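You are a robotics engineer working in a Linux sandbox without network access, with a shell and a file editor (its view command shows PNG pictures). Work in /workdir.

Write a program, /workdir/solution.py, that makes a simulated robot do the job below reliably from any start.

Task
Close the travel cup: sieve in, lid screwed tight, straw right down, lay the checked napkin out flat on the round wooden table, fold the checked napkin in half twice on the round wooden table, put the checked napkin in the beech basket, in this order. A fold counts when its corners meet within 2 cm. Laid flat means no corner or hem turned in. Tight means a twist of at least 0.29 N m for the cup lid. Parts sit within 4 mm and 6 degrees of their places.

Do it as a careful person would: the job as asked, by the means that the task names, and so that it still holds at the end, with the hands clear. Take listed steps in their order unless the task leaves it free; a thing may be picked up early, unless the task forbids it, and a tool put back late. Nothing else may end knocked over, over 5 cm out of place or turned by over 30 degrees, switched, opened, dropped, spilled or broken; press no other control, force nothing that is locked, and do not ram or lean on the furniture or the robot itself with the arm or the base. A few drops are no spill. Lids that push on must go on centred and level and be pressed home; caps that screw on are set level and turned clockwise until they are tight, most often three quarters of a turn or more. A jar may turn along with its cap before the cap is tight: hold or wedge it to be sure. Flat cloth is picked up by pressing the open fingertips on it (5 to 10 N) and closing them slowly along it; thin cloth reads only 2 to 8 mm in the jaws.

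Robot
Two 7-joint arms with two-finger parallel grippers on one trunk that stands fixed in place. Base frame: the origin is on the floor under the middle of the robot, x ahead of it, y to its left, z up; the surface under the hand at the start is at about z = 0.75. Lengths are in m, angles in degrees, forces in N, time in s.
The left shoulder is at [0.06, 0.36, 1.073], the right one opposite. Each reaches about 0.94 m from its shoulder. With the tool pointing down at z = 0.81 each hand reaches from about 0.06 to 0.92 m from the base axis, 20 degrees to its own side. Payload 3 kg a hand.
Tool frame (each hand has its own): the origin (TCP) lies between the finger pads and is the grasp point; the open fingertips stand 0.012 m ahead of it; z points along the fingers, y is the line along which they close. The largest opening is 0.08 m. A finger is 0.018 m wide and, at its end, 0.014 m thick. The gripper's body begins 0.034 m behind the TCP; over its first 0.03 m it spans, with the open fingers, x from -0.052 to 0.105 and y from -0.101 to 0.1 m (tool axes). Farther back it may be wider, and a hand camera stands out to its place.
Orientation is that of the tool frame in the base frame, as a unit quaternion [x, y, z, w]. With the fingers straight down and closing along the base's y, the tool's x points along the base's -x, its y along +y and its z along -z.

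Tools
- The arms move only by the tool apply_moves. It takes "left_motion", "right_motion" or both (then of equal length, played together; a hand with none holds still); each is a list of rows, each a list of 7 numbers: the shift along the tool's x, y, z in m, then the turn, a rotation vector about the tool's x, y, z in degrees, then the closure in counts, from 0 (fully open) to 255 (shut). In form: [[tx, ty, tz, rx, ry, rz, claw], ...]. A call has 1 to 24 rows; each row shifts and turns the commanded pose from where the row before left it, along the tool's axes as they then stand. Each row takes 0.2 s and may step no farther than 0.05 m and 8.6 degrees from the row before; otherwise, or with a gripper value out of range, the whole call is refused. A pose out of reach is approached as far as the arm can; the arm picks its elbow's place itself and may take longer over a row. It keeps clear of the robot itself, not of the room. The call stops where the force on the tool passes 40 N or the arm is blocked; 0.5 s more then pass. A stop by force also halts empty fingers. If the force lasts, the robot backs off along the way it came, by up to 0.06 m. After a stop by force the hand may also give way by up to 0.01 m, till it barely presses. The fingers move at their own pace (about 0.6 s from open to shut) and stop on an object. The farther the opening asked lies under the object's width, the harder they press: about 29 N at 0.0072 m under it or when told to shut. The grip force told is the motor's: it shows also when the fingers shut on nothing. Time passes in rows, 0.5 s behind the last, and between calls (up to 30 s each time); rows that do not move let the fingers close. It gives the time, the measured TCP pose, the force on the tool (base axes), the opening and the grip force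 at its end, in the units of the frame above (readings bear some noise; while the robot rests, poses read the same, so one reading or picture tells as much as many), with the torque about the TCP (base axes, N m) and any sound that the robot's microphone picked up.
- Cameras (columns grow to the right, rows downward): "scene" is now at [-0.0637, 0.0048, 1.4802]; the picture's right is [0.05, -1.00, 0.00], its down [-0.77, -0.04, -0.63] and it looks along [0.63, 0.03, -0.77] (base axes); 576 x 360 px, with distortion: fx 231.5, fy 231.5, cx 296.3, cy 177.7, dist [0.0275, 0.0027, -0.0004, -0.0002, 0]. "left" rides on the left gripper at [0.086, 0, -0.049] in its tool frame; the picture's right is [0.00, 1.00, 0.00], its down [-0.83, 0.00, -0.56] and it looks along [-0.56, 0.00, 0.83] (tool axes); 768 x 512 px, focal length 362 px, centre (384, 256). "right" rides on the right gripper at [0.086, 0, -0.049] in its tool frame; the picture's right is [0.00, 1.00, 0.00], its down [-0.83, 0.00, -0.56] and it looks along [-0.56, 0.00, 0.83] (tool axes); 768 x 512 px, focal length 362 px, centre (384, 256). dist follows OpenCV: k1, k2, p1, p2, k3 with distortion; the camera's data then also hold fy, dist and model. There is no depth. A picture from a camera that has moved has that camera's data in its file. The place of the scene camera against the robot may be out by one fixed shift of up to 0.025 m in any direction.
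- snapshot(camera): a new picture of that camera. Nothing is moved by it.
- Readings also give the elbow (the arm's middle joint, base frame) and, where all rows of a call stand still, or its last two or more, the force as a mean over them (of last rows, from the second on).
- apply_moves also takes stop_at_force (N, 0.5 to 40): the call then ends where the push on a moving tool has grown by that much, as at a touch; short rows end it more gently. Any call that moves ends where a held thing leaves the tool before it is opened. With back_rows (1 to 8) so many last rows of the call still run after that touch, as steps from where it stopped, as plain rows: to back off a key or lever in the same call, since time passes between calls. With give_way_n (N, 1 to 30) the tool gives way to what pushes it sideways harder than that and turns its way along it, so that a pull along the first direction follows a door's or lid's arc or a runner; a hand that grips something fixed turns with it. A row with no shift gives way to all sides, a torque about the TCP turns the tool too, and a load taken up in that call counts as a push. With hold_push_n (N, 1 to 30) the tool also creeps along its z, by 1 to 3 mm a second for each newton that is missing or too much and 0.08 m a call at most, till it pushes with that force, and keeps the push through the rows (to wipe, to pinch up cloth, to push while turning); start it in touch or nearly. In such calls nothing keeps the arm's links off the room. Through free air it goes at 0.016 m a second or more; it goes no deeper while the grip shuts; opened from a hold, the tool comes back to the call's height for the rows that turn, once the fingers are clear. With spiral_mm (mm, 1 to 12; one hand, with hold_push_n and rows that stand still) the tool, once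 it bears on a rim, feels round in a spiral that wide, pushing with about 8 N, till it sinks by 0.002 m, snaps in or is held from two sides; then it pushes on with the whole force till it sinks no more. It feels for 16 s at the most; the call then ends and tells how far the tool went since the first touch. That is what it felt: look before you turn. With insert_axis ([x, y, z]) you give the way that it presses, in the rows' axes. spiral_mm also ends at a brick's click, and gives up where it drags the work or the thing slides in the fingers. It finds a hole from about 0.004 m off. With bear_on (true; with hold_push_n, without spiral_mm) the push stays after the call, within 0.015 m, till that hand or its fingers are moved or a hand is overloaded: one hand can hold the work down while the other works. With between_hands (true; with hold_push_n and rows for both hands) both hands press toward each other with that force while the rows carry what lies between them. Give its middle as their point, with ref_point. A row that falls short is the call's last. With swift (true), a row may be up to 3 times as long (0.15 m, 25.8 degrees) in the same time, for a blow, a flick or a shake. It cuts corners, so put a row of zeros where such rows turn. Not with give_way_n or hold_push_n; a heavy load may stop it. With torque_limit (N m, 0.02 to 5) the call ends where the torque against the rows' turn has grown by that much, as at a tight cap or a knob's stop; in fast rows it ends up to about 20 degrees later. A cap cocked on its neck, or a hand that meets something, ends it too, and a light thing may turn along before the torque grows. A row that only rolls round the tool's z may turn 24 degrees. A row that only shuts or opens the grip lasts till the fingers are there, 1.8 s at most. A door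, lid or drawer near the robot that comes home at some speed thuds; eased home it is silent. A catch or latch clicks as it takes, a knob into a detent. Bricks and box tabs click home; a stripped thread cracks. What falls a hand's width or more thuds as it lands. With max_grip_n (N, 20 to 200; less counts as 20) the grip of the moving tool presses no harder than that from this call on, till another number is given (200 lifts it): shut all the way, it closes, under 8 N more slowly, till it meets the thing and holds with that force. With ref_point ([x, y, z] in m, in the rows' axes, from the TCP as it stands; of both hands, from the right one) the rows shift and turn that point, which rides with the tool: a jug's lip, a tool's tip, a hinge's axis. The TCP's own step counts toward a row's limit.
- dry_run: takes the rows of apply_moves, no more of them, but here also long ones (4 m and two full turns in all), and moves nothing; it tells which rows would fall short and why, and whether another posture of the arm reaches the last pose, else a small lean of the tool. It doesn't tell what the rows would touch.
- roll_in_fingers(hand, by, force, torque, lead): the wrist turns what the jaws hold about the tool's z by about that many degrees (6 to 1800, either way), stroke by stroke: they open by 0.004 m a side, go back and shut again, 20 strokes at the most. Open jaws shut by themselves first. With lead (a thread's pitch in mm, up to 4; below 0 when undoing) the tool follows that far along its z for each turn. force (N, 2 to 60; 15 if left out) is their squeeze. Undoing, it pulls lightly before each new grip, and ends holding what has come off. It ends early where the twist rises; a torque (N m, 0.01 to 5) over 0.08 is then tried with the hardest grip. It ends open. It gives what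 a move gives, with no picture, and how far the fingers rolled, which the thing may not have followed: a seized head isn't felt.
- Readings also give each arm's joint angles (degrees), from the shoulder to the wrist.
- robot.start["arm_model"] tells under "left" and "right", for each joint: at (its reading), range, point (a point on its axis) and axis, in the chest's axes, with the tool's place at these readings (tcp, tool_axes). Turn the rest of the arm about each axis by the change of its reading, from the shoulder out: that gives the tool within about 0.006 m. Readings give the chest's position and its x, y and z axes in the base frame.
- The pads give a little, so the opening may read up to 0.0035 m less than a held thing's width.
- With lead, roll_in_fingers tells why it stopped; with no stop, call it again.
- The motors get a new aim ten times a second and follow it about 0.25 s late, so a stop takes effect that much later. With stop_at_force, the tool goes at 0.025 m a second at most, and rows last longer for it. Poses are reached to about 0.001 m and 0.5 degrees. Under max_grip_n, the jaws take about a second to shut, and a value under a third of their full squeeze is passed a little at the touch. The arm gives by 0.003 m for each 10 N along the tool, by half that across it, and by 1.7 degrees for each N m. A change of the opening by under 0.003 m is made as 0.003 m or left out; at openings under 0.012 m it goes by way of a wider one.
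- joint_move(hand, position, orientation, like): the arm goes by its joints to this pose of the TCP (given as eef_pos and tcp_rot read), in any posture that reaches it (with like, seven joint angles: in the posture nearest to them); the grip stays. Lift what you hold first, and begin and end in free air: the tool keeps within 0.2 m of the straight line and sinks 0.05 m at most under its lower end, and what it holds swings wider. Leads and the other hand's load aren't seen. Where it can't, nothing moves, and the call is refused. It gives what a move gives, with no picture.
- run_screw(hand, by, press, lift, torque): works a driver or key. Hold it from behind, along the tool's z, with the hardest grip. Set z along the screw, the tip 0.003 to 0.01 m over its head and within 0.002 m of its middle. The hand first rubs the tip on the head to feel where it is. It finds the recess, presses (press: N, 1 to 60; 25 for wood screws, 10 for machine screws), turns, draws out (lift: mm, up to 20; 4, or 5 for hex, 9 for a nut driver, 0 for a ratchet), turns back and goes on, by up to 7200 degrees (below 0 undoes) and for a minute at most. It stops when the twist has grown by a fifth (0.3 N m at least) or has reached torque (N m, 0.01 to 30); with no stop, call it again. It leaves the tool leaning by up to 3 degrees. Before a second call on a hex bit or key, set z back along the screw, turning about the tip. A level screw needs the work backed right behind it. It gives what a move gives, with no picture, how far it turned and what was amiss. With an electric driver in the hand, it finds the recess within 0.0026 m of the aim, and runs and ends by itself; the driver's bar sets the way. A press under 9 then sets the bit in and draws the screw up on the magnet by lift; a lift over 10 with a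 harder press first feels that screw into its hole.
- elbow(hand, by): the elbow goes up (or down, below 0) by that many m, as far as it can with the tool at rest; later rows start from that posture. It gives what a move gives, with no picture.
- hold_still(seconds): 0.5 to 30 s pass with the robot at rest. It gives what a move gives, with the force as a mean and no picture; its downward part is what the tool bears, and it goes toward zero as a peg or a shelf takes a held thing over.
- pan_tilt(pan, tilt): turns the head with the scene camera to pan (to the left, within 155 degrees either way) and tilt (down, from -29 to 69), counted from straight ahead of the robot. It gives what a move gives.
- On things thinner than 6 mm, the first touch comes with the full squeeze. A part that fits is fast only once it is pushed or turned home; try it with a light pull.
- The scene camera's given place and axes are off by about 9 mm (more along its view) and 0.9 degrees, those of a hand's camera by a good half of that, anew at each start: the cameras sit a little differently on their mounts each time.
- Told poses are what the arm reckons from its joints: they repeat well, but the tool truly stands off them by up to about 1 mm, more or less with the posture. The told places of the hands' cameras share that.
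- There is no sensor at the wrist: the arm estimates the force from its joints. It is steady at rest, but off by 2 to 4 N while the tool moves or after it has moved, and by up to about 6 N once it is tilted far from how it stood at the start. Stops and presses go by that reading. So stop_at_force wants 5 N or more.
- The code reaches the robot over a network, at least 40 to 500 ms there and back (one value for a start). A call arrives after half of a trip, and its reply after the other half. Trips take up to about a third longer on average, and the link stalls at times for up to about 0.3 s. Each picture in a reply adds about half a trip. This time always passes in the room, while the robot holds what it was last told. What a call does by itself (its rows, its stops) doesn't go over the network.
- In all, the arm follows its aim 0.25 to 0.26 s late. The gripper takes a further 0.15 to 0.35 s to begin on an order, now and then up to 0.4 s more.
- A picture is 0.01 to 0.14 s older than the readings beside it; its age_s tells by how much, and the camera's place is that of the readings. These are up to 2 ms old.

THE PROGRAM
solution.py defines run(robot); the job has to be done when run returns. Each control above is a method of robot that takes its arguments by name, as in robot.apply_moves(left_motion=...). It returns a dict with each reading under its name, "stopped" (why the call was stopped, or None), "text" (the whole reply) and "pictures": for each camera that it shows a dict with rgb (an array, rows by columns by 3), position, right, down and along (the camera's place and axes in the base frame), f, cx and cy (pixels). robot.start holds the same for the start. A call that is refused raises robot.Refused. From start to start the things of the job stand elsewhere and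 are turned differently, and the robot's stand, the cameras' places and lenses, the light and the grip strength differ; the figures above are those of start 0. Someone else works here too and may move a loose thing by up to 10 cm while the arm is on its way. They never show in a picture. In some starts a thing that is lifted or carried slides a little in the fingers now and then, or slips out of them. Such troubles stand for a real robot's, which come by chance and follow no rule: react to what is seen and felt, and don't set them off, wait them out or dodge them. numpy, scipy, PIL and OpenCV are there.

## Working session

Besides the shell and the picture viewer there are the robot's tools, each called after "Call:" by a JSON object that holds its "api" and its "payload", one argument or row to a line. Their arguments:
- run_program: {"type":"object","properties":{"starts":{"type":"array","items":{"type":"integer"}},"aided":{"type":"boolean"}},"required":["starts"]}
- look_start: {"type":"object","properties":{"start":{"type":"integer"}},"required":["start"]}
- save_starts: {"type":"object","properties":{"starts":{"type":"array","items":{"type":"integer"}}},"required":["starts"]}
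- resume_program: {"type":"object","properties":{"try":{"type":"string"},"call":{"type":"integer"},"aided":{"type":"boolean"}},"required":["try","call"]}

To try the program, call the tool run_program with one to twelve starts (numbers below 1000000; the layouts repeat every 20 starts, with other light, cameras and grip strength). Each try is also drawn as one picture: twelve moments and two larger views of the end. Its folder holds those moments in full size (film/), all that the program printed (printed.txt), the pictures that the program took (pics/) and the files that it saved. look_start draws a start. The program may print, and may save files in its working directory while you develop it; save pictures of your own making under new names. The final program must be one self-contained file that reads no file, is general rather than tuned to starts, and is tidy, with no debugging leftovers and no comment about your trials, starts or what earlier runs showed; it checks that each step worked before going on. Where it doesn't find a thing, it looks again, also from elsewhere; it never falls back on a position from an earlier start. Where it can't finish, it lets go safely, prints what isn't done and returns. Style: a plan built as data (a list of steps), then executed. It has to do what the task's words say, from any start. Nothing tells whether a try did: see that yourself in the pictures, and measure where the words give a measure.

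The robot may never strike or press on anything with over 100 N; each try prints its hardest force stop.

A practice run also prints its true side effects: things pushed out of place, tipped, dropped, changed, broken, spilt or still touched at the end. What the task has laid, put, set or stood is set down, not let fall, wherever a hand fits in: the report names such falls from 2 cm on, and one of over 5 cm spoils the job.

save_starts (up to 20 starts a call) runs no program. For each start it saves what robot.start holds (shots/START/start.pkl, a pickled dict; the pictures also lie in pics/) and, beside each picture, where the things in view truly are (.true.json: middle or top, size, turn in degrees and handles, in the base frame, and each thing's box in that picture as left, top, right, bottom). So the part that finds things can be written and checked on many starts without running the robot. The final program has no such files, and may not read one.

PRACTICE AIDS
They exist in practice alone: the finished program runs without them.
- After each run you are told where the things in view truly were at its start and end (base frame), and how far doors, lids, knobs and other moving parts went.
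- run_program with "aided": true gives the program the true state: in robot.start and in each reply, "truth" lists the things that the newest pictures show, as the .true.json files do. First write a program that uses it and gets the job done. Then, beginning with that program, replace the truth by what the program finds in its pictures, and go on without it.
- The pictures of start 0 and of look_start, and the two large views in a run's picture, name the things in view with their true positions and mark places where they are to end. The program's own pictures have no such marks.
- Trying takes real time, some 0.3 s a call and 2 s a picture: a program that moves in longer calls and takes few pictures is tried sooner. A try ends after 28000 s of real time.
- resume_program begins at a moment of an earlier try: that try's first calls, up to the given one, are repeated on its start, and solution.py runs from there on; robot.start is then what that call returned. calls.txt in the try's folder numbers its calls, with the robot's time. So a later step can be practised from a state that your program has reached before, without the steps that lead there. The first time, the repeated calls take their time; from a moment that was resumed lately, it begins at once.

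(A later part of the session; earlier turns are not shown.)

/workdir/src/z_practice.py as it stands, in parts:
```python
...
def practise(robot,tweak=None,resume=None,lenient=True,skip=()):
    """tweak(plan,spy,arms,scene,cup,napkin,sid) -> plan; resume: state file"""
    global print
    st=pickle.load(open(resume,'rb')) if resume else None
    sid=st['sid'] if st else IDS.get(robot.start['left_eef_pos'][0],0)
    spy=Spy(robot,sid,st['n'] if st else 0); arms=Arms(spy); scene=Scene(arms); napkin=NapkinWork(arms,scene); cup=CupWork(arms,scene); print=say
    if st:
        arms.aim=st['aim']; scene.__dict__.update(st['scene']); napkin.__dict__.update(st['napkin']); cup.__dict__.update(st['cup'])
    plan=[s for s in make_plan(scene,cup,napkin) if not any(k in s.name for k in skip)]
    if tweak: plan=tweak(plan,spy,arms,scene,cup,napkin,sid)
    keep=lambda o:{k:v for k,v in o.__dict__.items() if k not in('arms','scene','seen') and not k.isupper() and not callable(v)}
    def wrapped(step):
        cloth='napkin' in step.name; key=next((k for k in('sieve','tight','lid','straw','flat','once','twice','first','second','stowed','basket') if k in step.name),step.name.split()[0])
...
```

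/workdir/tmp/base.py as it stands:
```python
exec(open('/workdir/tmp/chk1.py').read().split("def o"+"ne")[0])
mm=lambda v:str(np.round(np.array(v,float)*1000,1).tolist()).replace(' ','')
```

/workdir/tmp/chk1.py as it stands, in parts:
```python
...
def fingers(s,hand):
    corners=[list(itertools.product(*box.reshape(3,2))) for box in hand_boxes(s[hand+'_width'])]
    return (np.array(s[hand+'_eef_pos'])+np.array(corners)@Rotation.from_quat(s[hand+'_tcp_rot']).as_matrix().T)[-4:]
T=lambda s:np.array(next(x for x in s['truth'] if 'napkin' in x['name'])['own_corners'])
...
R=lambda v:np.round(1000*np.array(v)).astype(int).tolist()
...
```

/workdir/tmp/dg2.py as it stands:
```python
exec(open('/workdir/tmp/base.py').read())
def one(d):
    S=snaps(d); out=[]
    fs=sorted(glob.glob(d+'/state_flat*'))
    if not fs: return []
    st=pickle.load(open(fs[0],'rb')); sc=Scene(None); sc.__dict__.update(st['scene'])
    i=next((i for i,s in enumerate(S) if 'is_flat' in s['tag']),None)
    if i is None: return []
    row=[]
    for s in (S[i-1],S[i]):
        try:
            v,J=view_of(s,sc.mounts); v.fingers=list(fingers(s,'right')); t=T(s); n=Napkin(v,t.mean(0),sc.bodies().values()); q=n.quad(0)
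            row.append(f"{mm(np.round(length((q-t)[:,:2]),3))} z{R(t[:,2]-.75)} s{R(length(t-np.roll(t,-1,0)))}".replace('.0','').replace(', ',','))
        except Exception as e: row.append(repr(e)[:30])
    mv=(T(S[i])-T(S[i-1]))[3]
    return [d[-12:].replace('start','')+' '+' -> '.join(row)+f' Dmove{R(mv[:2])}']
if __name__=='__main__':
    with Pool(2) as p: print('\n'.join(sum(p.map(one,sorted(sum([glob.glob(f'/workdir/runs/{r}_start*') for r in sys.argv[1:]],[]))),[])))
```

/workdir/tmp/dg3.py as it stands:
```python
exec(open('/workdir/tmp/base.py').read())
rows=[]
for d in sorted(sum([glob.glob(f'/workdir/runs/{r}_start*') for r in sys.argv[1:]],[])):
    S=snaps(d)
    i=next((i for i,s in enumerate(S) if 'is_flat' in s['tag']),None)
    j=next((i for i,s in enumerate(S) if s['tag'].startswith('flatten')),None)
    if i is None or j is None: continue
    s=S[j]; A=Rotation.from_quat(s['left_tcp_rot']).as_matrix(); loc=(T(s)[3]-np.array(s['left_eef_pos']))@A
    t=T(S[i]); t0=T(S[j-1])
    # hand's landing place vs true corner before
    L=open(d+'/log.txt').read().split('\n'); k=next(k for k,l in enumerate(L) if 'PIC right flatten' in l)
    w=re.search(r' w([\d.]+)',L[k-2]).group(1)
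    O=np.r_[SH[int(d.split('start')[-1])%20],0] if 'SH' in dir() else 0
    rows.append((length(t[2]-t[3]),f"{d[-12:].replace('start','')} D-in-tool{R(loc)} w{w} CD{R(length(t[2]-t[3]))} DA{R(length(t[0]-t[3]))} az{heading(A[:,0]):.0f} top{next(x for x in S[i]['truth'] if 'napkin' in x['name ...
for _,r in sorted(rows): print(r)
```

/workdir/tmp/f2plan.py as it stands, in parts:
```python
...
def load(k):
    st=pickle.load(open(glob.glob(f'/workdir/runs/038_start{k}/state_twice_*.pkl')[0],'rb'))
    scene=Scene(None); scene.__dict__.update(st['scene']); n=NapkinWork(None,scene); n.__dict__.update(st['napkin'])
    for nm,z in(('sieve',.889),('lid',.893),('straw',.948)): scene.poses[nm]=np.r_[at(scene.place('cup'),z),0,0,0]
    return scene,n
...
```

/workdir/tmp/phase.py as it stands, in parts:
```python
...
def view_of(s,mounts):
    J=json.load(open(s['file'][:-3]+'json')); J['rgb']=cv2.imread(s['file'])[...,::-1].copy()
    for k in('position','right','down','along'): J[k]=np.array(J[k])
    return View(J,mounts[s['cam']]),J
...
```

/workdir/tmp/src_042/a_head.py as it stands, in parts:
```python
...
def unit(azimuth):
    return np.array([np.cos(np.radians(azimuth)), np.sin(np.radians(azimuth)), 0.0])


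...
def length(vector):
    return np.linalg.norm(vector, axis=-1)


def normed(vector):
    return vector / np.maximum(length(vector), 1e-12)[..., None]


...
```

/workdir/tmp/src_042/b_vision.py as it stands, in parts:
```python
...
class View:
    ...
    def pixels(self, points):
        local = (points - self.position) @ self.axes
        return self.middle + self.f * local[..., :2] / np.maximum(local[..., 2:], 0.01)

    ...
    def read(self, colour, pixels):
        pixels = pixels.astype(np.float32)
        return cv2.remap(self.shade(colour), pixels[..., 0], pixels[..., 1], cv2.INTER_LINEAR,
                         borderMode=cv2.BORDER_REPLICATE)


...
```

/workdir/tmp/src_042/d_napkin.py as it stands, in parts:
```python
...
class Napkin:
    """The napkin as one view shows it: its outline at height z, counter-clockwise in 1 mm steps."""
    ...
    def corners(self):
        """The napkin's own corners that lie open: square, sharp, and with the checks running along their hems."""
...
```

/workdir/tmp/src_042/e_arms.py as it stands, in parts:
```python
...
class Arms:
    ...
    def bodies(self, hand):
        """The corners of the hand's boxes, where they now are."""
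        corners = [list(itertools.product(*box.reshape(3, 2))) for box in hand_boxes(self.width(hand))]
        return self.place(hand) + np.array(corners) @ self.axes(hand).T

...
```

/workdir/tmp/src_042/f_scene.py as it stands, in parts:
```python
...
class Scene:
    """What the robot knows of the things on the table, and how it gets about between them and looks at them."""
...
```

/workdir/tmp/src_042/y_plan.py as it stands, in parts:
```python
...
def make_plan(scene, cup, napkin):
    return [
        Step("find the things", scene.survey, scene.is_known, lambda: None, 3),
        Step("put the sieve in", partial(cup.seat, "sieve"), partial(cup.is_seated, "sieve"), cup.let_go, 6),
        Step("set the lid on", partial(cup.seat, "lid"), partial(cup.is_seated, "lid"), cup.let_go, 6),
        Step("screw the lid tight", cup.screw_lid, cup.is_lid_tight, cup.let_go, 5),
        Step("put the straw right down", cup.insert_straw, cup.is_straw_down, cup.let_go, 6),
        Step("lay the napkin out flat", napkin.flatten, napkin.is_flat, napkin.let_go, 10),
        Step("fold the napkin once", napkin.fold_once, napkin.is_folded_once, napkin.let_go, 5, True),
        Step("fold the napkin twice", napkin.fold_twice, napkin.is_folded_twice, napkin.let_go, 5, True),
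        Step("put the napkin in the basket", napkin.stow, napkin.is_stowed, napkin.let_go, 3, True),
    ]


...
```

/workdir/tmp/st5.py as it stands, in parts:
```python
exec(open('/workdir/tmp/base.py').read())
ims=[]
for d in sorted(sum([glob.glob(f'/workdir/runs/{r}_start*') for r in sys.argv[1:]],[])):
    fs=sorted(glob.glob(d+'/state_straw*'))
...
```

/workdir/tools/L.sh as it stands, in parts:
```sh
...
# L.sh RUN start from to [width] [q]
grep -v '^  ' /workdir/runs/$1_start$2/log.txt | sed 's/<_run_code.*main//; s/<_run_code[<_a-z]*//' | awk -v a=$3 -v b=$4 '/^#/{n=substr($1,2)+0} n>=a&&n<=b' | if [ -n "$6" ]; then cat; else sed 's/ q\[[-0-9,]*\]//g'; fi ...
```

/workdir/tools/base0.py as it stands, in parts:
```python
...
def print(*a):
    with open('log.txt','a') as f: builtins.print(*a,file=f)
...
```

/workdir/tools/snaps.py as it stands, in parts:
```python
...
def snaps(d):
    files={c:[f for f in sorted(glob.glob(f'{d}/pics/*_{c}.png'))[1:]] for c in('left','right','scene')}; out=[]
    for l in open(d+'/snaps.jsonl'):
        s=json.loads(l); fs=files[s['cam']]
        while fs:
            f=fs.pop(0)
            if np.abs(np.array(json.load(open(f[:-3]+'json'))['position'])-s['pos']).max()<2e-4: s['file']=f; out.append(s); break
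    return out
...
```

```bash
cd /workdir; python3 tmp/dg3.py 044; python3 tmp/dg2.py 044; python3 tmp/top.py 044 4 0.42 211:is_flat@0,is_strip@0 215:is_flat@0,is_strip@0 207:is_flat@0,is_strip@0 209:is_flat@0,is_strip@0
```

```text
044_215 D-in-tool[10, 0, 13] w0.002 CD320 DA316 az52 top0.759
044_207 D-in-tool[6, 1, -1] w0.002 CD323 DA333 az59 top0.76
044_203 D-in-tool[13, 0, 13] w0.002 CD324 DA330 az59 top0.765
044_211 D-in-tool[9, 0, 12] w0.0021 CD325 DA327 az58 top0.764
044_205 D-in-tool[10, 0, 12] w0.0021 CD327 DA330 az60 top0.758
044_200 D-in-tool[17, -1, 13] w0.0021 CD328 DA332 az60 top0.758
044_206 D-in-tool[12, 0, 13] w0.0022 CD329 DA333 az61 top0.759
044_204 D-in-tool[14, 0, 13] w0.002 CD329 DA332 az59 top0.759
044_212 D-in-tool[12, 0, 13] w0.0022 CD329 DA333 az58 top0.759
044_210 D-in-tool[12, 0, 13] w0.0022 CD329 DA332 az60 top0.758
044_209 D-in-tool[16, -1, 13] w0.0024 CD330 DA334 az60 top0.759
044_201 D-in-tool[14, -1, 13] w0.0025 CD330 DA332 az61 top0.758
044_200 [2,5,6,7] z[1,1,1,1] s[321,326,328,326] -> [2,7,5,4] z[1,1,1,1] s[327,329,328,332] Dmove[17, -1]
044_201 [2,5,6,12] z[1,1,1,1] s[328,324,330,325] -> [3,6,5,9] z[1,1,1,1] s[329,329,330,332] Dmove[17, 1]
044_203 [4,26,1,18] z[1,1,1,1] s[320,289,322,300] -> [3,10,2,5] z[1,1,1,1] s[325,319,324,330] Dmove[5, -7]
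044_204 [2,5,6,10] z[1,1,1,1] s[326,325,328,314] -> [2,6,3,7] z[1,1,1,1] s[328,327,329,332] Dmove[10, 2]
044_205 [2,6,13,10] z[1,1,1,1] s[321,323,326,287] -> [3,7,9,9] z[1,1,1,1] s[327,328,327,330] Dmove[19, -1]
044_206 [2,6,7,14] z[1,1,1,1] s[324,325,323,304] -> [2,7,6,4] z[1,1,1,1] s[328,327,329,333] Dmove[-1, 5]
044_207 [4,7,4,11] z[1,1,1,4] s[324,326,325,333] -> [4,8,2,9] z[1,1,1,4] s[327,331,323,333] Dmove[17, -8]
044_209 [2,4,6,9] z[1,1,1,1] s[325,324,325,324] -> [0,5,5,8] z[1,1,1,1] s[329,327,330,334] Dmove[18, 6]
044_210 [3,5,5,10] z[1,1,1,1] s[328,326,331,329] -> [3,8,4,9] z[1,1,1,1] s[328,328,329,332] Dmove[18, -3]
044_211 [3,9,2,19] z[1,1,1,1] s[321,323,325,323] -> [5,10,1,14] z[1,1,1,1] s[326,328,325,327] Dmove[18, -3]
044_212 [2,3,5,11] z[1,1,1,1] s[322,328,329,326] -> [1,5,3,11] z[1,1,1,1] s[327,329,329,333] Dmove[18, 0]
044_215 [1,2,10,23] z[1,1,-19,12] s[324,318,306,300] -> [2,5,10,25] z[1,1,1,1] s[328,329,320,316] Dmove[41, -6]
```

View /workdir/tmp/m.png

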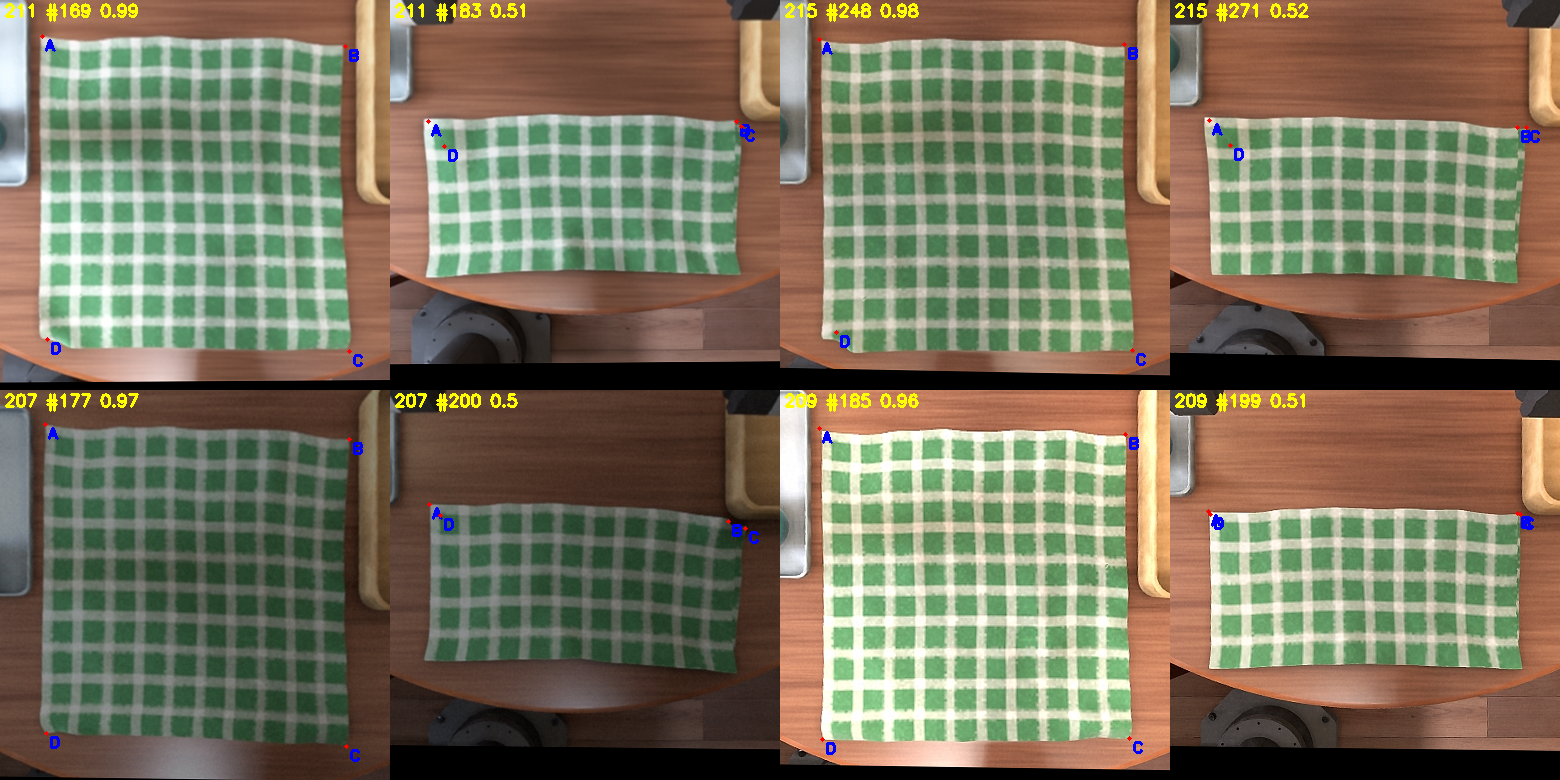

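```bash
cd /workdir; cat > tmp/dg4.py <<'E'
exec(open('/workdir/tmp/base.py').read())
def one(d):
    S=snaps(d)
    i=next((i for i,s in enumerate(S) if 'is_flat' in s['tag']),None)
    j=next((i for i,s in enumerate(S) if s['tag'].startswith('flatten')),None)
    if i is None or j is None: return None
    st=pickle.load(open(sorted(glob.glob(d+'/state_flat*'))[0],'rb')); sc=Scene(None); sc.__dict__.update(st['scene'])
    s=S[j]; A=Rotation.from_quat(s['left_tcp_rot']).as_matrix(); loc=(T(s)[3]-np.array(s['left_eef_pos']))@A
    s0=S[j-1]; v,J=view_of(s0,sc.mounts); v.fingers=list(fingers(s0,'right')); t0=T(s0); n=Napkin(v,t0.mean(0),sc.bodies().values())
    c=min(n.corners(),key=lambda c:length(c.tip-t0[3])); e=c.tip-t0[3]; inw=c.inward+45
    # true inset of the hand's line from the true corner
    hand=np.array(s['left_eef_pos']); ins=(hand-t0[3])@unit(inw-90); dep=(hand-t0[3])@unit(inw)
    k=next((x for x in S if 'strip' in x['tag'] or 'folded_once' in x['tag']),None); f1=R((T(k)[3]-T(k)[0])[:2]) if k else None
    t=T(S[i]); ims=[]
    for x in (s0,S[i]):
        v,J=view_of(x,sc.mounts); N=128; size=.08; tt=T(x); c0=tt[3]+.018*normed(tt.mean(0)-tt[3]); g=np.linspace(size/2,-size/2,N); P=np.stack([*np.meshgrid(c0[0]+g,c0[1]+g,indexing='ij'),np.full((N,N),.752)],-1)
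        px=v.pixels(P).astype(np.float32); im=cv2.remap(cv2.imread(x['file']),px[...,0],px[...,1],cv2.INTER_CUBIC)
        cv2.circle(im,(int((c0[1]+size/2-tt[3][1])/size*N),int((c0[0]+size/2-tt[3][0])/size*N)),1,(0,0,255),-1); ims.append(im)
    im=np.hstack(ims); nm=d[-12:].replace('start','').split('/')[-1]; cv2.putText(im,f"{nm} {f1}",(2,122),0,.42,(0,255,255),1)
    return length(t[2]-t[3])+length(t[0]-t[3]),f"{nm} inset{R(ins)} depth{R(dep)} held{R(loc)} z0 {R(t0[3][2]-.75)} inw{c.inward:.0f} doubt{c.doubt:.2f} CD{R(length(t[2]-t[3]))} DA{R(length(t[0]-t[3]))} F1{f1}",im
if __name__=='__main__':
    with Pool(2) as p: rows=sorted([r for r in p.map(one,sorted(sum([glob.glob(f'/workdir/runs/{r}_start*') for r in sys.argv[1:]],[]))) if r],key=lambda r:r[0])
    print('\n'.join(r[1].replace(', ',',') for r in rows)); ims=[r[2] for r in rows][:36]
    while len(ims)%6: ims.append(ims[0]*0)
    cv2.imwrite('/workdir/tmp/m.png',np.vstack([np.hstack(ims[i:i+6]) for i in range(0,len(ims),6)]))
E
python3 tmp/dg4.py 039 040 041 042 044
```

```text
044_215 inset16 depth32 held[10,0,13] z0 1 inw-83 doubt0.26 CD320 DA316 F1[-27,-23]
042_12 inset11 depth33 held[6,0,10] z0 2 inw-75 doubt0.23 CD319 DA328 F1[-7,-6]
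042_6 inset10 depth32 held[5,0,13] z0 2 inw-75 doubt0.20 CD324 DA324 F1[-28,-18]
041_109 inset11 depth34 held[5,0,13] z0 3 inw-74 doubt0.24 CD321 DA331 F1[-8,-7]
044_211 inset14 depth33 held[9,0,12] z0 2 inw-76 doubt0.23 CD325 DA327 F1[-27,-18]
039_9 inset11 depth31 held[4,0,13] z0 4 inw-77 doubt0.24 CD322 DA331 F1[-6,-8]
044_203 inset15 depth33 held[13,0,13] z0 2 inw-75 doubt0.21 CD324 DA330 F1[-8,-4]
042_3 inset10 depth32 held[6,0,13] z0 2 inw-74 doubt0.21 CD323 DA331 F1[-15,-17]
042_0 inset10 depth32 held[9,0,12] z0 2 inw-74 doubt0.22 CD322 DA333 F1[-7,-6]
040_6 inset11 depth33 held[7,0,2] z0 2 inw-74 doubt0.19 CD320 DA336 F1None
039_4 inset11 depth31 held[9,0,12] z0 2 inw-75 doubt0.24 CD326 DA330 F1[-9,-8]
041_105 inset11 depth32 held[10,0,13] z0 2 inw-75 doubt0.23 CD325 DA331 F1[-6,-8]
044_207 inset17 depth30 held[6,1,-1] z0 2 inw-75 doubt0.22 CD323 DA333 F1[-12,-11]
044_205 inset15 depth32 held[10,0,12] z0 2 inw-75 doubt0.21 CD327 DA330 F1[-6,-5]
040_8 inset11 depth29 held[6,1,12] z0 5 inw-73 doubt0.22 CD327 DA331 F1None
039_15 inset9 depth34 held[7,-1,13] z0 2 inw-74 doubt0.24 CD328 DA330 F1[-4,-9]
041_115 inset10 depth32 held[8,-1,13] z0 2 inw-75 doubt0.24 CD328 DA330 F1[-3,-8]
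041_110 inset10 depth34 held[7,-1,8] z0 2 inw-76 doubt0.22 CD325 DA333 F1[-8,-11]
040_14 inset10 depth34 held[8,-1,12] z0 2 inw-75 doubt0.22 CD327 DA332 F1[-12,23]
039_1 inset11 depth32 held[8,0,14] z0 2 inw-74 doubt0.24 CD327 DA332 F1[-5,-8]
039_6 inset11 depth34 held[10,0,13] z0 2 inw-75 doubt0.22 CD327 DA332 F1[-6,-8]
039_0 inset12 depth32 held[0,0,-7] z0 2 inw-75 doubt0.23 CD326 DA333 F1[-8,-4]
040_5 inset13 depth34 held[5,0,12] z0 2 inw-80 doubt0.26 CD328 DA331 F1[-7,-6]
042_7 inset9 depth31 held[8,0,12] z0 2 inw-77 doubt0.22 CD327 DA332 F1[-7,-8]
039_5 inset11 depth32 held[7,-1,13] z0 2 inw-81 doubt0.27 CD328 DA332 F1[-5,-2]
040_4 inset9 depth33 held[9,0,12] z0 2 inw-75 doubt0.25 CD327 DA333 F1[-5,-7]
041_101 inset8 depth32 held[7,0,13] z0 5 inw-74 doubt0.21 CD327 DA333 F1[-6,-8]
044_200 inset17 depth33 held[17,-1,13] z0 2 inw-76 doubt0.22 CD328 DA332 F1[-6,-6]
040_10 inset11 depth33 held[8,0,12] z0 2 inw-75 doubt0.23 CD328 DA332 F1[-76,43]
042_2 inset8 depth32 held[8,0,13] z0 2 inw-76 doubt0.24 CD327 DA333 F1[-7,-5]
041_111 inset9 depth32 held[8,0,13] z0 2 inw-75 doubt0.23 CD328 DA332 F1[-8,-8]
039_14 inset11 depth33 held[8,-1,13] z0 2 inw-74 doubt0.22 CD328 DA332 F1[-8,2]
044_204 inset17 depth33 held[14,0,13] z0 2 inw-75 doubt0.24 CD329 DA332 F1[-6,-4]
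040_1 inset11 depth31 held[9,-1,14] z0 2 inw-77 doubt0.26 CD329 DA332 F1[-50,-15]
040_3 inset11 depth32 held[9,-1,13] z0 2 inw-75 doubt0.21 CD328 DA333 F1[-13,23]
042_9 inset12 depth32 held[9,-1,13] z0 2 inw-75 doubt0.22 CD329 DA332 F1[-6,-6]
040_0 inset13 depth32 held[10,-1,13] z0 2 inw-75 doubt0.22 CD329 DA332 F1[-30,0]
040_2 inset9 depth32 held[8,0,13] z0 2 inw-75 doubt0.23 CD328 DA333 F1[-2,-6]
042_10 inset11 depth33 held[9,0,12] z0 2 inw-73 doubt0.24 CD328 DA333 F1[-7,-6]
040_15 inset10 depth33 held[10,0,13] z0 2 inw-75 doubt0.24 CD330 DA331 F1[-5,-1]
042_15 inset8 depth32 held[7,-1,13] z0 2 inw-76 doubt0.24 CD329 DA332 F1[-4,-7]
042_5 inset12 depth32 held[9,-1,13] z0 2 inw-74 doubt0.22 CD330 DA331 F1[-4,-8]
041_100 inset9 depth31 held[12,0,-1] z0 6 inw-74 doubt0.22 CD328 DA333 F1[-4,-10]
044_210 inset14 depth32 held[12,0,13] z0 2 inw-75 doubt0.23 CD329 DA332 F1[-7,-7]
044_212 inset17 depth32 held[12,0,13] z0 2 inw-76 doubt0.24 CD329 DA333 F1[-4,-7]
044_206 inset16 depth33 held[12,0,13] z0 2 inw-74 doubt0.22 CD329 DA333 F1[-6,-3]
044_201 inset15 depth33 held[14,-1,13] z0 2 inw-74 doubt0.20 CD330 DA332 F1[-4,-3]
039_10 inset12 depth32 held[9,0,12] z0 2 inw-74 doubt0.23 CD329 DA333 F1[-5,-1]
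040_9 inset12 depth32 held[10,0,12] z0 2 inw-75 doubt0.24 CD330 DA332 F1[30,-65]
041_104 inset11 depth32 held[11,-1,13] z0 2 inw-75 doubt0.19 CD329 DA333 F1[-6,-6]
039_2 inset9 depth31 held[8,0,12] z0 2 inw-75 doubt0.23 CD329 DA333 F1[-8,-6]
039_3 inset10 depth32 held[8,0,13] z0 2 inw-74 doubt0.21 CD329 DA333 F1[-6,-5]
041_117 inset13 depth31 held[11,0,13] z0 2 inw-75 doubt0.24 CD330 DA332 F1[-8,-4]
042_4 inset10 depth35 held[10,0,12] z0 2 inw-75 doubt0.23 CD330 DA332 F1[-9,-4]
039_8 inset11 depth33 held[9,0,11] z0 2 inw-76 doubt0.19 CD329 DA334 F1[8,-13]
041_116 inset10 depth32 held[9,0,13] z0 2 inw-75 doubt0.23 CD330 DA333 F1[-6,-7]
044_209 inset17 depth34 held[16,-1,13] z0 2 inw-74 doubt0.20 CD330 DA334 F1[-3,-3]
041_107 inset10 depth33 held[8,1,12] z0 2 inw-74 doubt0.22 CD330 DA334 F1[-6,-5]
041_112 inset11 depth31 held[9,-1,12] z0 2 inw-77 doubt0.22 CD332 DA333 F1[-6,-6]
042_1 inset12 depth31 held[7,-1,5] z0 2 inw-75 doubt0.17 CD332 DA333 F1None
```

View /workdir/tmp/m.png

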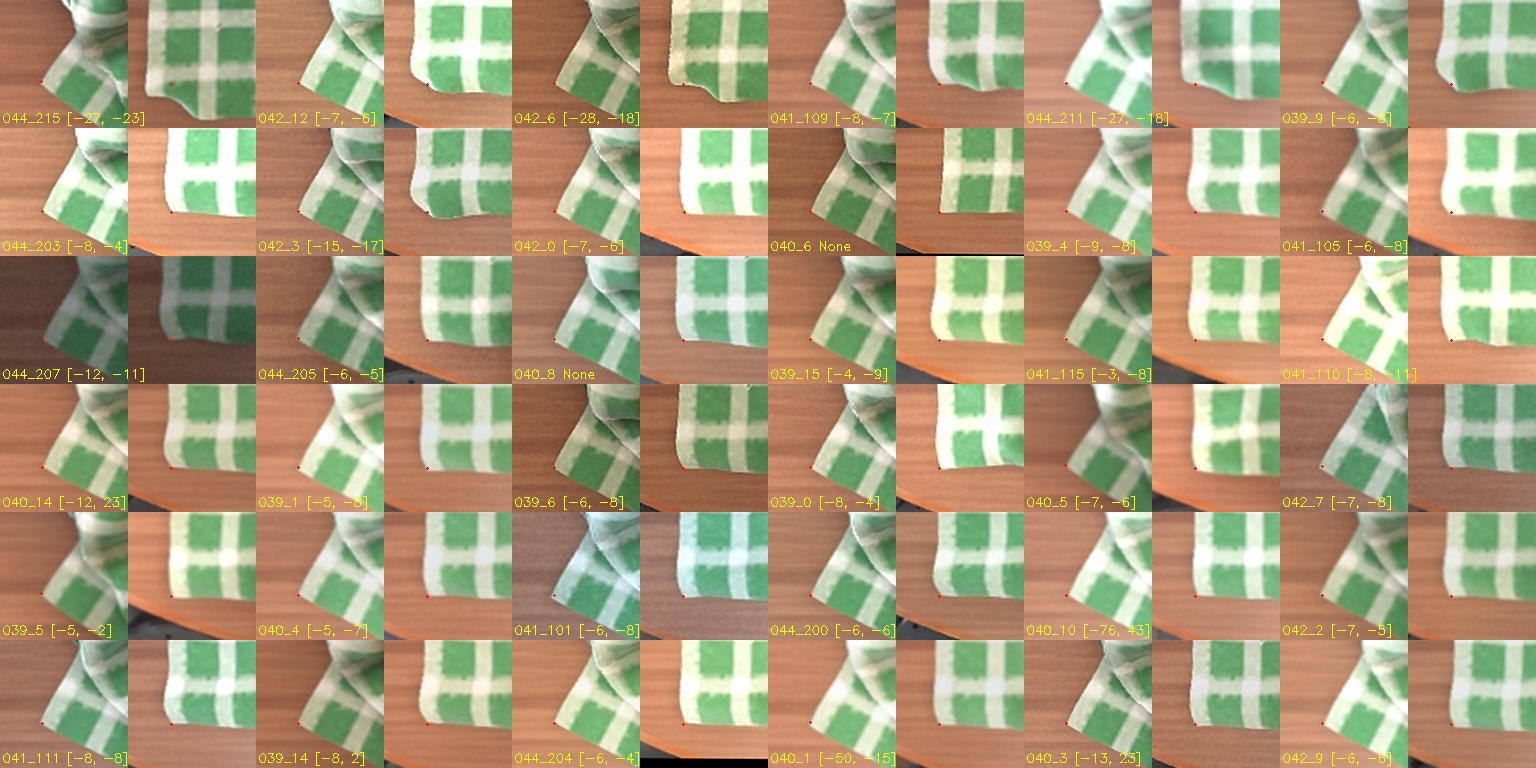

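```bash
cd /workdir; python3 tmp/top.py 044 4 0.42 203:look\<flatten@2 205:look\<flatten@2 206:look\<flatten@2 200:look\<flatten@2 203:is_packet@0,is_packet@1 212:is_packet@0 207:is_packet@0; grep -A22 'STEP put the napkin' runs/044_start203/log.txt | sed 's/ q\[[-0-9,]*\]//g; s/<_run_code.*main//' | cut -c1-170
```

```text
STEP put the napkin in the basket 275
#276 t607 travel<find_basket<stow r[664,-636,1068] F[-2,-2,2] T-0.17 w0.08 g0 
#277 PIC right find_basket<stow<_run_code [[588,-435,751],[595,-435,752],[593,-433,753],[585,-428,751]] 0.26 0.767
#278 t611 travel<look<packet r[631,-409,990] F[0,-1,2] T0.02 w0.08 g0 
#279 PIC right look<packet<stow [[588,-435,751],[595,-435,752],[593,-433,753],[585,-428,751]] 0.26 0.767
#280 t614 travel<look<packet r[570,-350,1045] F[-1,0,0] T-0.03 w0.08 g0 
#281 PIC right look<packet<stow [[588,-435,751],[595,-435,752],[593,-433,753],[585,-428,751]] 0.26 0.767
#282 t617 travel<land<slide r[515,-349,835] F[0,-2,1] T0.02 w0.08 g0 
#283 t619 land<slide<glide r[515,-349,766] F[1,0,2] T0.07 w0.08 g0 
#284 t621 land<slide<glide r[515,-349,764] F[-2,-1,10] T0.04 w0.08 g0 
#285 t626 slide<glide<slide_to_edge r[432,-515,765] F[-3,2,12] T0.03 w0.08 g0 
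#286 t628 slide<glide<slide_to_edge r[436,-543,765] F[0,2,8] T0.11 w0.08 g0 
#287 t630 slide<glide<slide_to_edge r[434,-544,820] F[0,0,1] T0.07 w0.08 g0 
#288 t632 travel<take_at_edge<stow r[414,-557,950] F[0,0,1] T0.13 w0.08 g0 
#289 t635 swing<take_at_edge<stow r[359,-589,898] F[-1,0,1] T-0.04 w0.08 g0 
#290 t637 take_at_edge<stow<_run_code r[343,-598,736] F[-3,-1,2] T-0.11 w0.08 g0 
#291 t639 take_at_edge<stow<_run_code r[378,-577,737] F[-1,-2,2] T0.09 w0.08 g0 
#292 t642 take_at_edge<stow<_run_code r[375,-580,790] F[2,-2,2] T0.17 w0.08 g0 
#293 t645 take_at_edge<stow<_run_code r[354,-592,764] F[3,-1,13] T0.26 w0.0038 g35 
#294 t647 take_at_edge<stow<_run_code r[356,-590,800] F[0,-1,1] T-0.03 w0.0032 g35 
#295 t651 lay_in_basket<stow<_run_code r[445,-538,1022] F[0,-2,2] T0.07 w0.0032 g35 
#296 t656 lay_in_basket<stow<_run_code r[746,-559,1024] F[0,-1,0] T0.15 w0.0032 g35 
#297 t662 lay_in_basket<stow<_run_code r[605,-702,790] F[0,-1,1] T0.21 w0.0032 g35 
```

View /workdir/tmp/m.png

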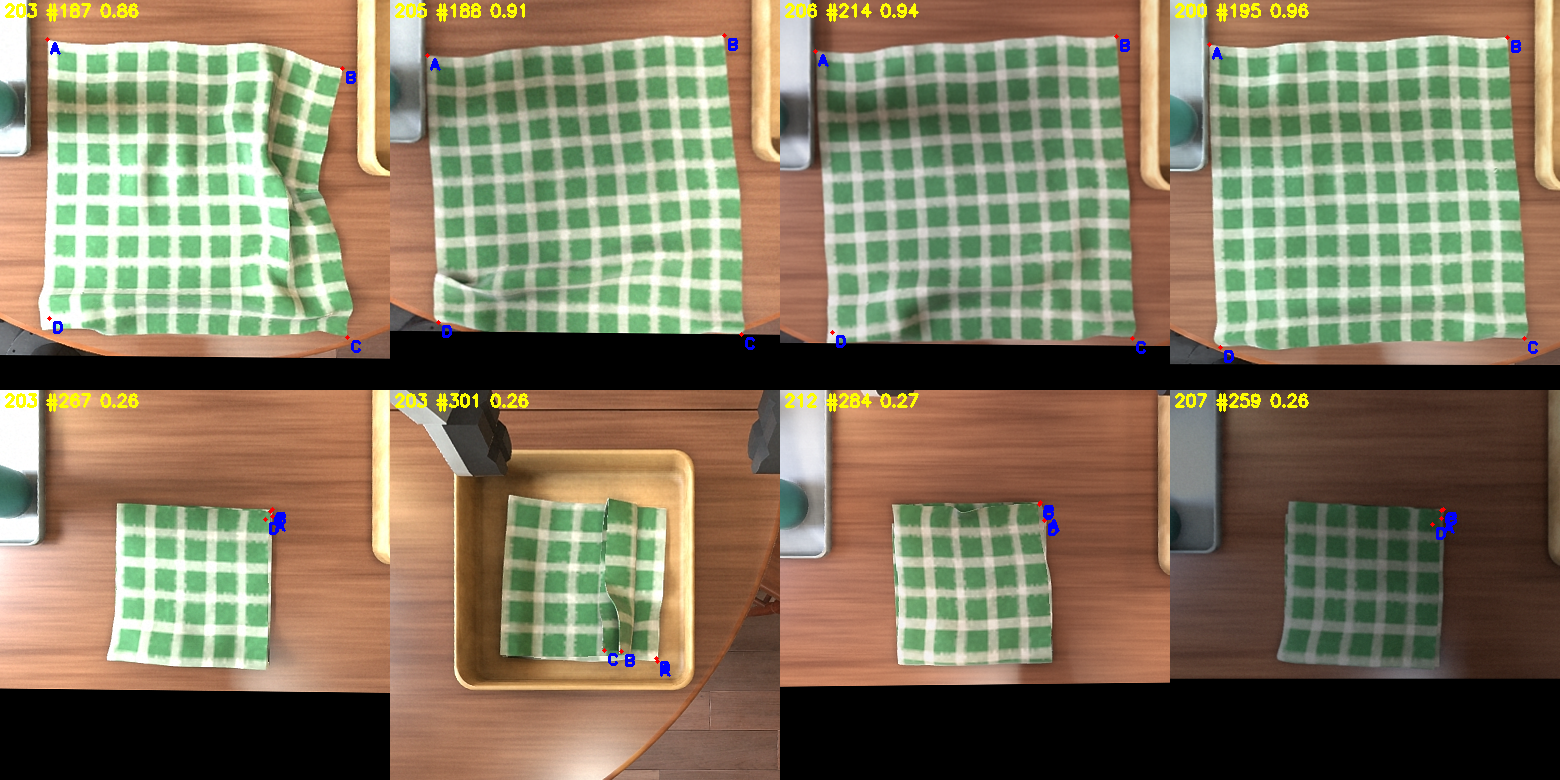

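```bash
cd /workdir; for d in runs/04[124]_start* runs/039_start*; do w=$(grep 'take_at_edge<stow' $d/log.txt | grep -v 'travel<\|swing<' | sed -n 3,5p | sed 's/.* F\(\[[^]]*\]\) T[^ ]* w\([0-9.]*\) g\([0-9]*\).*/F\1 \2/' | tr '\n' ' '); [ -n "$w" ] && echo "${d#runs/} $w $(grep -h 'SAY F2' $d/log.txt | head -1 | cut -d' ' -f2-5) $(grep -h 'SAY IN' $d/log.txt | head -1 | cut -d' ' -f2-5)"; done; for k in 205 215 200 201; do grep 'drape<flatten' runs/044_start$k/log.txt | sed -n 3p | cut -c1-200; done
```

```text
041_start100 F[0,-1,-1] 0.0799 F[2,-1,9] 0.0041 F[0,-2,-2] 0.0034  F2 19 [9,-3,0],[7,12,2],[5,-6,8] 0.763 IN 16 [0,-5,0],[10,-4,4],[-3,3,9] 0.768
041_start101 F[-2,2,-2] 0.0799 F[2,3,12] 0.0036 F[0,3,-1] 0.003  F2 11 [6,-5,0],[10,-5,1],[10,0,2] 0.767 IN 6 [-1,-4,0],[0,-6,1],[2,-4,2] 0.768
041_start104 F[0,1,-3] 0.0802 F[3,3,12] 0.0038 F[-1,0,-2] 0.003  F2 8 [4,-6,0],[6,0,1],[2,2,2] 0.762 IN 11 [-3,-2,0],[7,-3,2],[6,3,3] 0.769
041_start105 F[-1,-2,0] 0.08 F[1,1,11] 0.0037 F[-1,0,-1] 0.0032  F2 20 [8,-2,0],[12,15,4],[9,12,4] 0.764 IN 18 [-1,-3,1],[15,-5,8],[14,-1,7] 0.768
041_start107 F[2,1,0] 0.0796 F[4,4,15] 0.0038 F[1,0,0] 0.0032  F2 9 [4,-6,0],[1,-3,7],[-2,-4,6] 0.761 IN 10 [-2,-1,1],[3,3,7],[1,7,7] 0.769
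041_start109 F[2,-1,1] 0.08 F[2,0,9] 0.0027 F[1,-1,1] 0.0023  F2 40 [6,-8,0],[40,4,0],[33,10,1] 0.763 IN 227 [-12,-24,0],[-32,-225,5],[-26,-222,6] 0.814
041_start111 F[-2,1,-1] 0.0798 F[2,4,10] 0.0046 F[-1,2,-1] 0.0032  F2 16 [5,-9,0],[15,-5,2],[12,-4,3] 0.768 IN 10 [-3,-4,0],[3,-10,1],[4,-5,2] 0.771
041_start112 F[-2,1,-1] 0.0794 F[2,2,13] 0.0042 F[-1,1,0] 0.0032  F2 14 [3,-5,0],[9,0,1],[8,8,2] 0.765 IN 14 [-4,0,1],[4,-4,1],[10,-2,3] 0.766
041_start115 F[1,1,-3] 0.08 F[2,1,0] 0.0023 F[1,1,-2] 0.0023  F2 33 [2,-7,1],[31,9,0],[26,6,0] 0.763 
041_start116 F[1,2,-2] 0.08 F[6,3,13] 0.0038 F[2,2,-2] 0.0026  F2 27 [5,-6,0],[27,3,3],[26,3,3] 0.765 IN 24 [-1,-1,1],[6,-22,6],[7,-19,6] 0.775
041_start117 F[1,1,-3] 0.0801 F[3,3,10] 0.0039 F[0,2,-4] 0.0031  F2 14 [4,-7,0],[10,2,1],[10,5,2] 0.765 IN 16 [-4,-3,1],[8,-3,2],[12,-1,3] 0.768
042_start3 F[2,-2,-1] 0.0796 F[2,1,5] 0.0065 F[1,0,-1] 0.0032  F2 26 [19,-18,-1],[23,-11,-1],[23,-10,3] 0.767 IN 19 [-11,-15,1],[-6,-18,1],[-7,-13,7] 0.78
042_start4 F[0,-2,0] 0.0801 F[2,0,10] 0.0042 F[-1,-2,-1] 0.0032  F2 12 [3,-7,0],[10,-7,0],[9,-4,1] 0.767 IN 12 [-3,-1,0],[0,-6,1],[1,-3,11] 0.77
042_start9 F[-3,-1,1] 0.0795 F[3,0,14] 0.0037 F[-2,-3,1] 0.003  F2 13 [5,-5,1],[4,-8,10],[2,-5,9] 0.767 IN 16 [-1,-2,1],[-2,3,11],[0,8,14] 0.77
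044_start200 F[1,-2,1] 0.0798 F[2,1,13] 0.0038 F[-1,-1,1] 0.0032  F2 11 [5,-5,0],[7,-9,1],[4,-9,2] 0.764 IN 5 [-1,-2,0],[-1,-3,2],[-1,2,3] 0.767
044_start203 F[2,-2,2] 0.08 F[3,-1,13] 0.0038 F[0,-1,1] 0.0032  F2 12 [3,-7,0],[10,-7,1],[8,-5,2] 0.767 IN 63 [-3,-1,0],[7,38,34],[9,56,25] 0.79
044_start204 F[-2,-2,-2] 0.0797 F[2,1,12] 0.0039 F[-1,-1,-1] 0.0032  F2 7 [4,-5,0],[3,-6,1],[-1,-5,2] 0.76 IN 8 [-3,0,0],[-4,3,1],[-2,7,3] 0.767
044_start205 F[-1,2,-4] 0.0798 F[1,4,8] 0.0039 F[0,4,-4] 0.0032  F2 12 [5,-3,0],[5,8,4],[-3,3,3] 0.761 IN 13 [-1,-1,1],[11,0,5],[9,6,4] 0.768
044_start206 F[3,-1,-2] 0.0795 F[5,1,11] 0.0042 F[4,-1,0] 0.0034  F2 13 [0,-6,0],[3,-10,7],[0,-10,7] 0.768 IN 10 [-3,1,0],[-6,1,7],[-6,6,6] 0.771
044_start207 F[0,-1,-1] 0.0799 F[3,1,12] 0.0041 F[-1,0,-1] 0.0031  F2 20 [7,-9,0],[16,-12,2],[15,-9,3] 0.768 IN 10 [-2,-6,0],[-2,-9,3],[2,-7,3] 0.77
044_start209 F[-1,2,-1] 0.0801 F[1,3,8] 0.0042 F[0,2,-2] 0.0032  F2 7 [2,-2,0],[-1,-4,1],[-4,-5,1] 0.761 IN 11 [-2,2,0],[-5,8,1],[-3,10,2] 0.769
044_start210 F[4,2,0] 0.08 F[4,7,16] 0.0042 F[2,4,0] 0.0032  F2 13 [6,-6,0],[11,-7,1],[12,-1,2] 0.767 IN 8 [1,-4,0],[1,-8,2],[5,-5,3] 0.772
044_start211 F[0,3,0] 0.0796 F[2,6,11] 0.0046 F[-1,3,-1] 0.0033  F2 29 [15,-25,0],[24,-16,0],[25,-12,1] 0.767 IN 22 [-18,-13,2],[-8,-17,8],[-4,-16,8] 0.771
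044_start212 F[0,0,-1] 0.0799 F[2,3,10] 0.0049 F[0,1,-1] 0.0032  F2 20 [5,-2,1],[20,4,0],[18,6,1] 0.767 IN 18 [0,-1,1],[5,-17,0],[7,-12,2] 0.773
044_start215 F[-2,-2,-1] 0.0796 F[3,1,13] 0.004 F[0,0,-2] 0.0029  F2 50 [16,-26,-1],[50,1,-3],[46,0,-3] 0.767 IN 42 [-23,-13,1],[5,-42,-4],[3,-37,-4] 0.773
039_start1 F[-1,0,0] 0.0799 F[2,4,12] 0.0043 F[0,1,-1] 0.0032  F2 14 [7,-4,0],[-1,-6,4],[-6,-4,5] 0.763 IN 14 [1,-1,0],[0,9,8],[1,11,8] 0.769
039_start14 F[-2,-4,0] 0.0801 F[1,-2,14] 0.0046 F[0,-4,-1] 0.0031  F2 26 [-2,-7,0],[15,13,2],[5,3,2] 0.769 IN 24 [-1,3,1],[20,-8,3],[10,2,6] 0.779
039_start15 F[1,1,-1] 0.0799 F[3,2,11] 0.004 F[1,-1,0] 0.0032  F2 19 [9,-4,0],[6,-18,1],[6,-14,3] 0.767 IN 12 [-2,-4,1],[-11,-4,2],[-8,1,8] 0.773
039_start2 F[-1,0,-3] 0.08 F[0,0,9] 0.0037 F[-1,0,-3] 0.0031  F2 9 [5,-6,0],[0,-8,3],[-2,-7,4] 0.763 IN 11 [-2,-2,1],[-2,5,6],[-3,8,6] 0.768
039_start3 F[2,0,-2] 0.08 F[3,1,14] 0.0038 F[0,-2,-2] 0.0032  F2 10 [5,-4,1],[1,-3,8],[-3,-5,7] 0.762 IN 13 [-2,-3,1],[1,4,10],[-1,7,9] 0.768
039_start4 F[0,-1,1] 0.0794 F[1,0,11] 0.0053 F[0,-1,0] 0.0032  F2 21 [6,-8,0],[6,-20,1],[3,-15,2] 0.767 IN 11 [-4,-4,0],[-11,-2,1],[-9,3,2] 0.768
039_start5 F[0,2,0] 0.0796 F[3,3,16] 0.0037 F[0,2,-1] 0.0031  F2 11 [2,-3,1],[-6,-5,3],[-9,-2,4] 0.763 IN 16 [0,1,1],[-1,11,4],[1,14,7] 0.77
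039_start6 F[1,0,-3] 0.0797 F[3,0,7] 0.0043 F[1,-2,-3] 0.0033  F2 15 [5,-6,0],[4,-14,1],[4,-8,2] 0.767 IN 10 [-2,-2,1],[-10,1,1],[-5,4,2] 0.768
039_start8 F[-2,0,-2] 0.0798 F[0,1,5] 0.0076 F[1,-3,-2] 0.0032  F2 22 [2,-4,0],[-4,-14,7],[-14,-17,4] 0.766 IN 23 [-2,1,0],[-9,9,3],[-10,20,3] 0.772
039_start9 F[-2,-2,0] 0.0795 F[2,1,11] 0.0041 F[-2,-2,-1] 0.0033  F2 9 [3,-7,1],[1,-4,6],[-3,-2,6] 0.762 IN 15 [0,-5,2],[5,3,7],[5,9,5] 0.778
#181 t350 drape<flatten<_run_code l[755,-268,1101] F[1,-1,-1] T0.33 w0.0021 g32 q[32,67,23,39,-38,12,-30] r[754,-565,1101] F[-1,1,-1] T-0.1 w0.0021 g21 q[-13,34,-5,66,3,81,-107] 
#232 t420 drape<flatten<_run_code l[798,-219,1100] F[0,1,0] T0.26 w0.002 g42 q[30,67,18,38,-31,12,-37] r[797,-514,1100] F[1,0,0] T-0.31 w0.002 g42 q[-12,43,1,50,-1,87,-101] 
#188 t325 drape<flatten<_run_code l[733,-219,1100] F[-1,-2,-1] T0.22 w0.0021 g28 q[29,56,25,44,-25,47,-41] r[734,-516,1101] F[-1,1,-1] T0.08 w0.0021 g28 q[-3,26,-14,79,6,76,-106] 
#163 t310 drape<flatten<_run_code l[783,-119,1101] F[4,0,1] T-0.28 w0.0025 g4 q[22,54,26,45,-25,56,-49] r[783,-411,1100] F[-2,-1,1] T0.12 w0.0022 g5 q[-2,34,-4,66,2,80,-95] 
```

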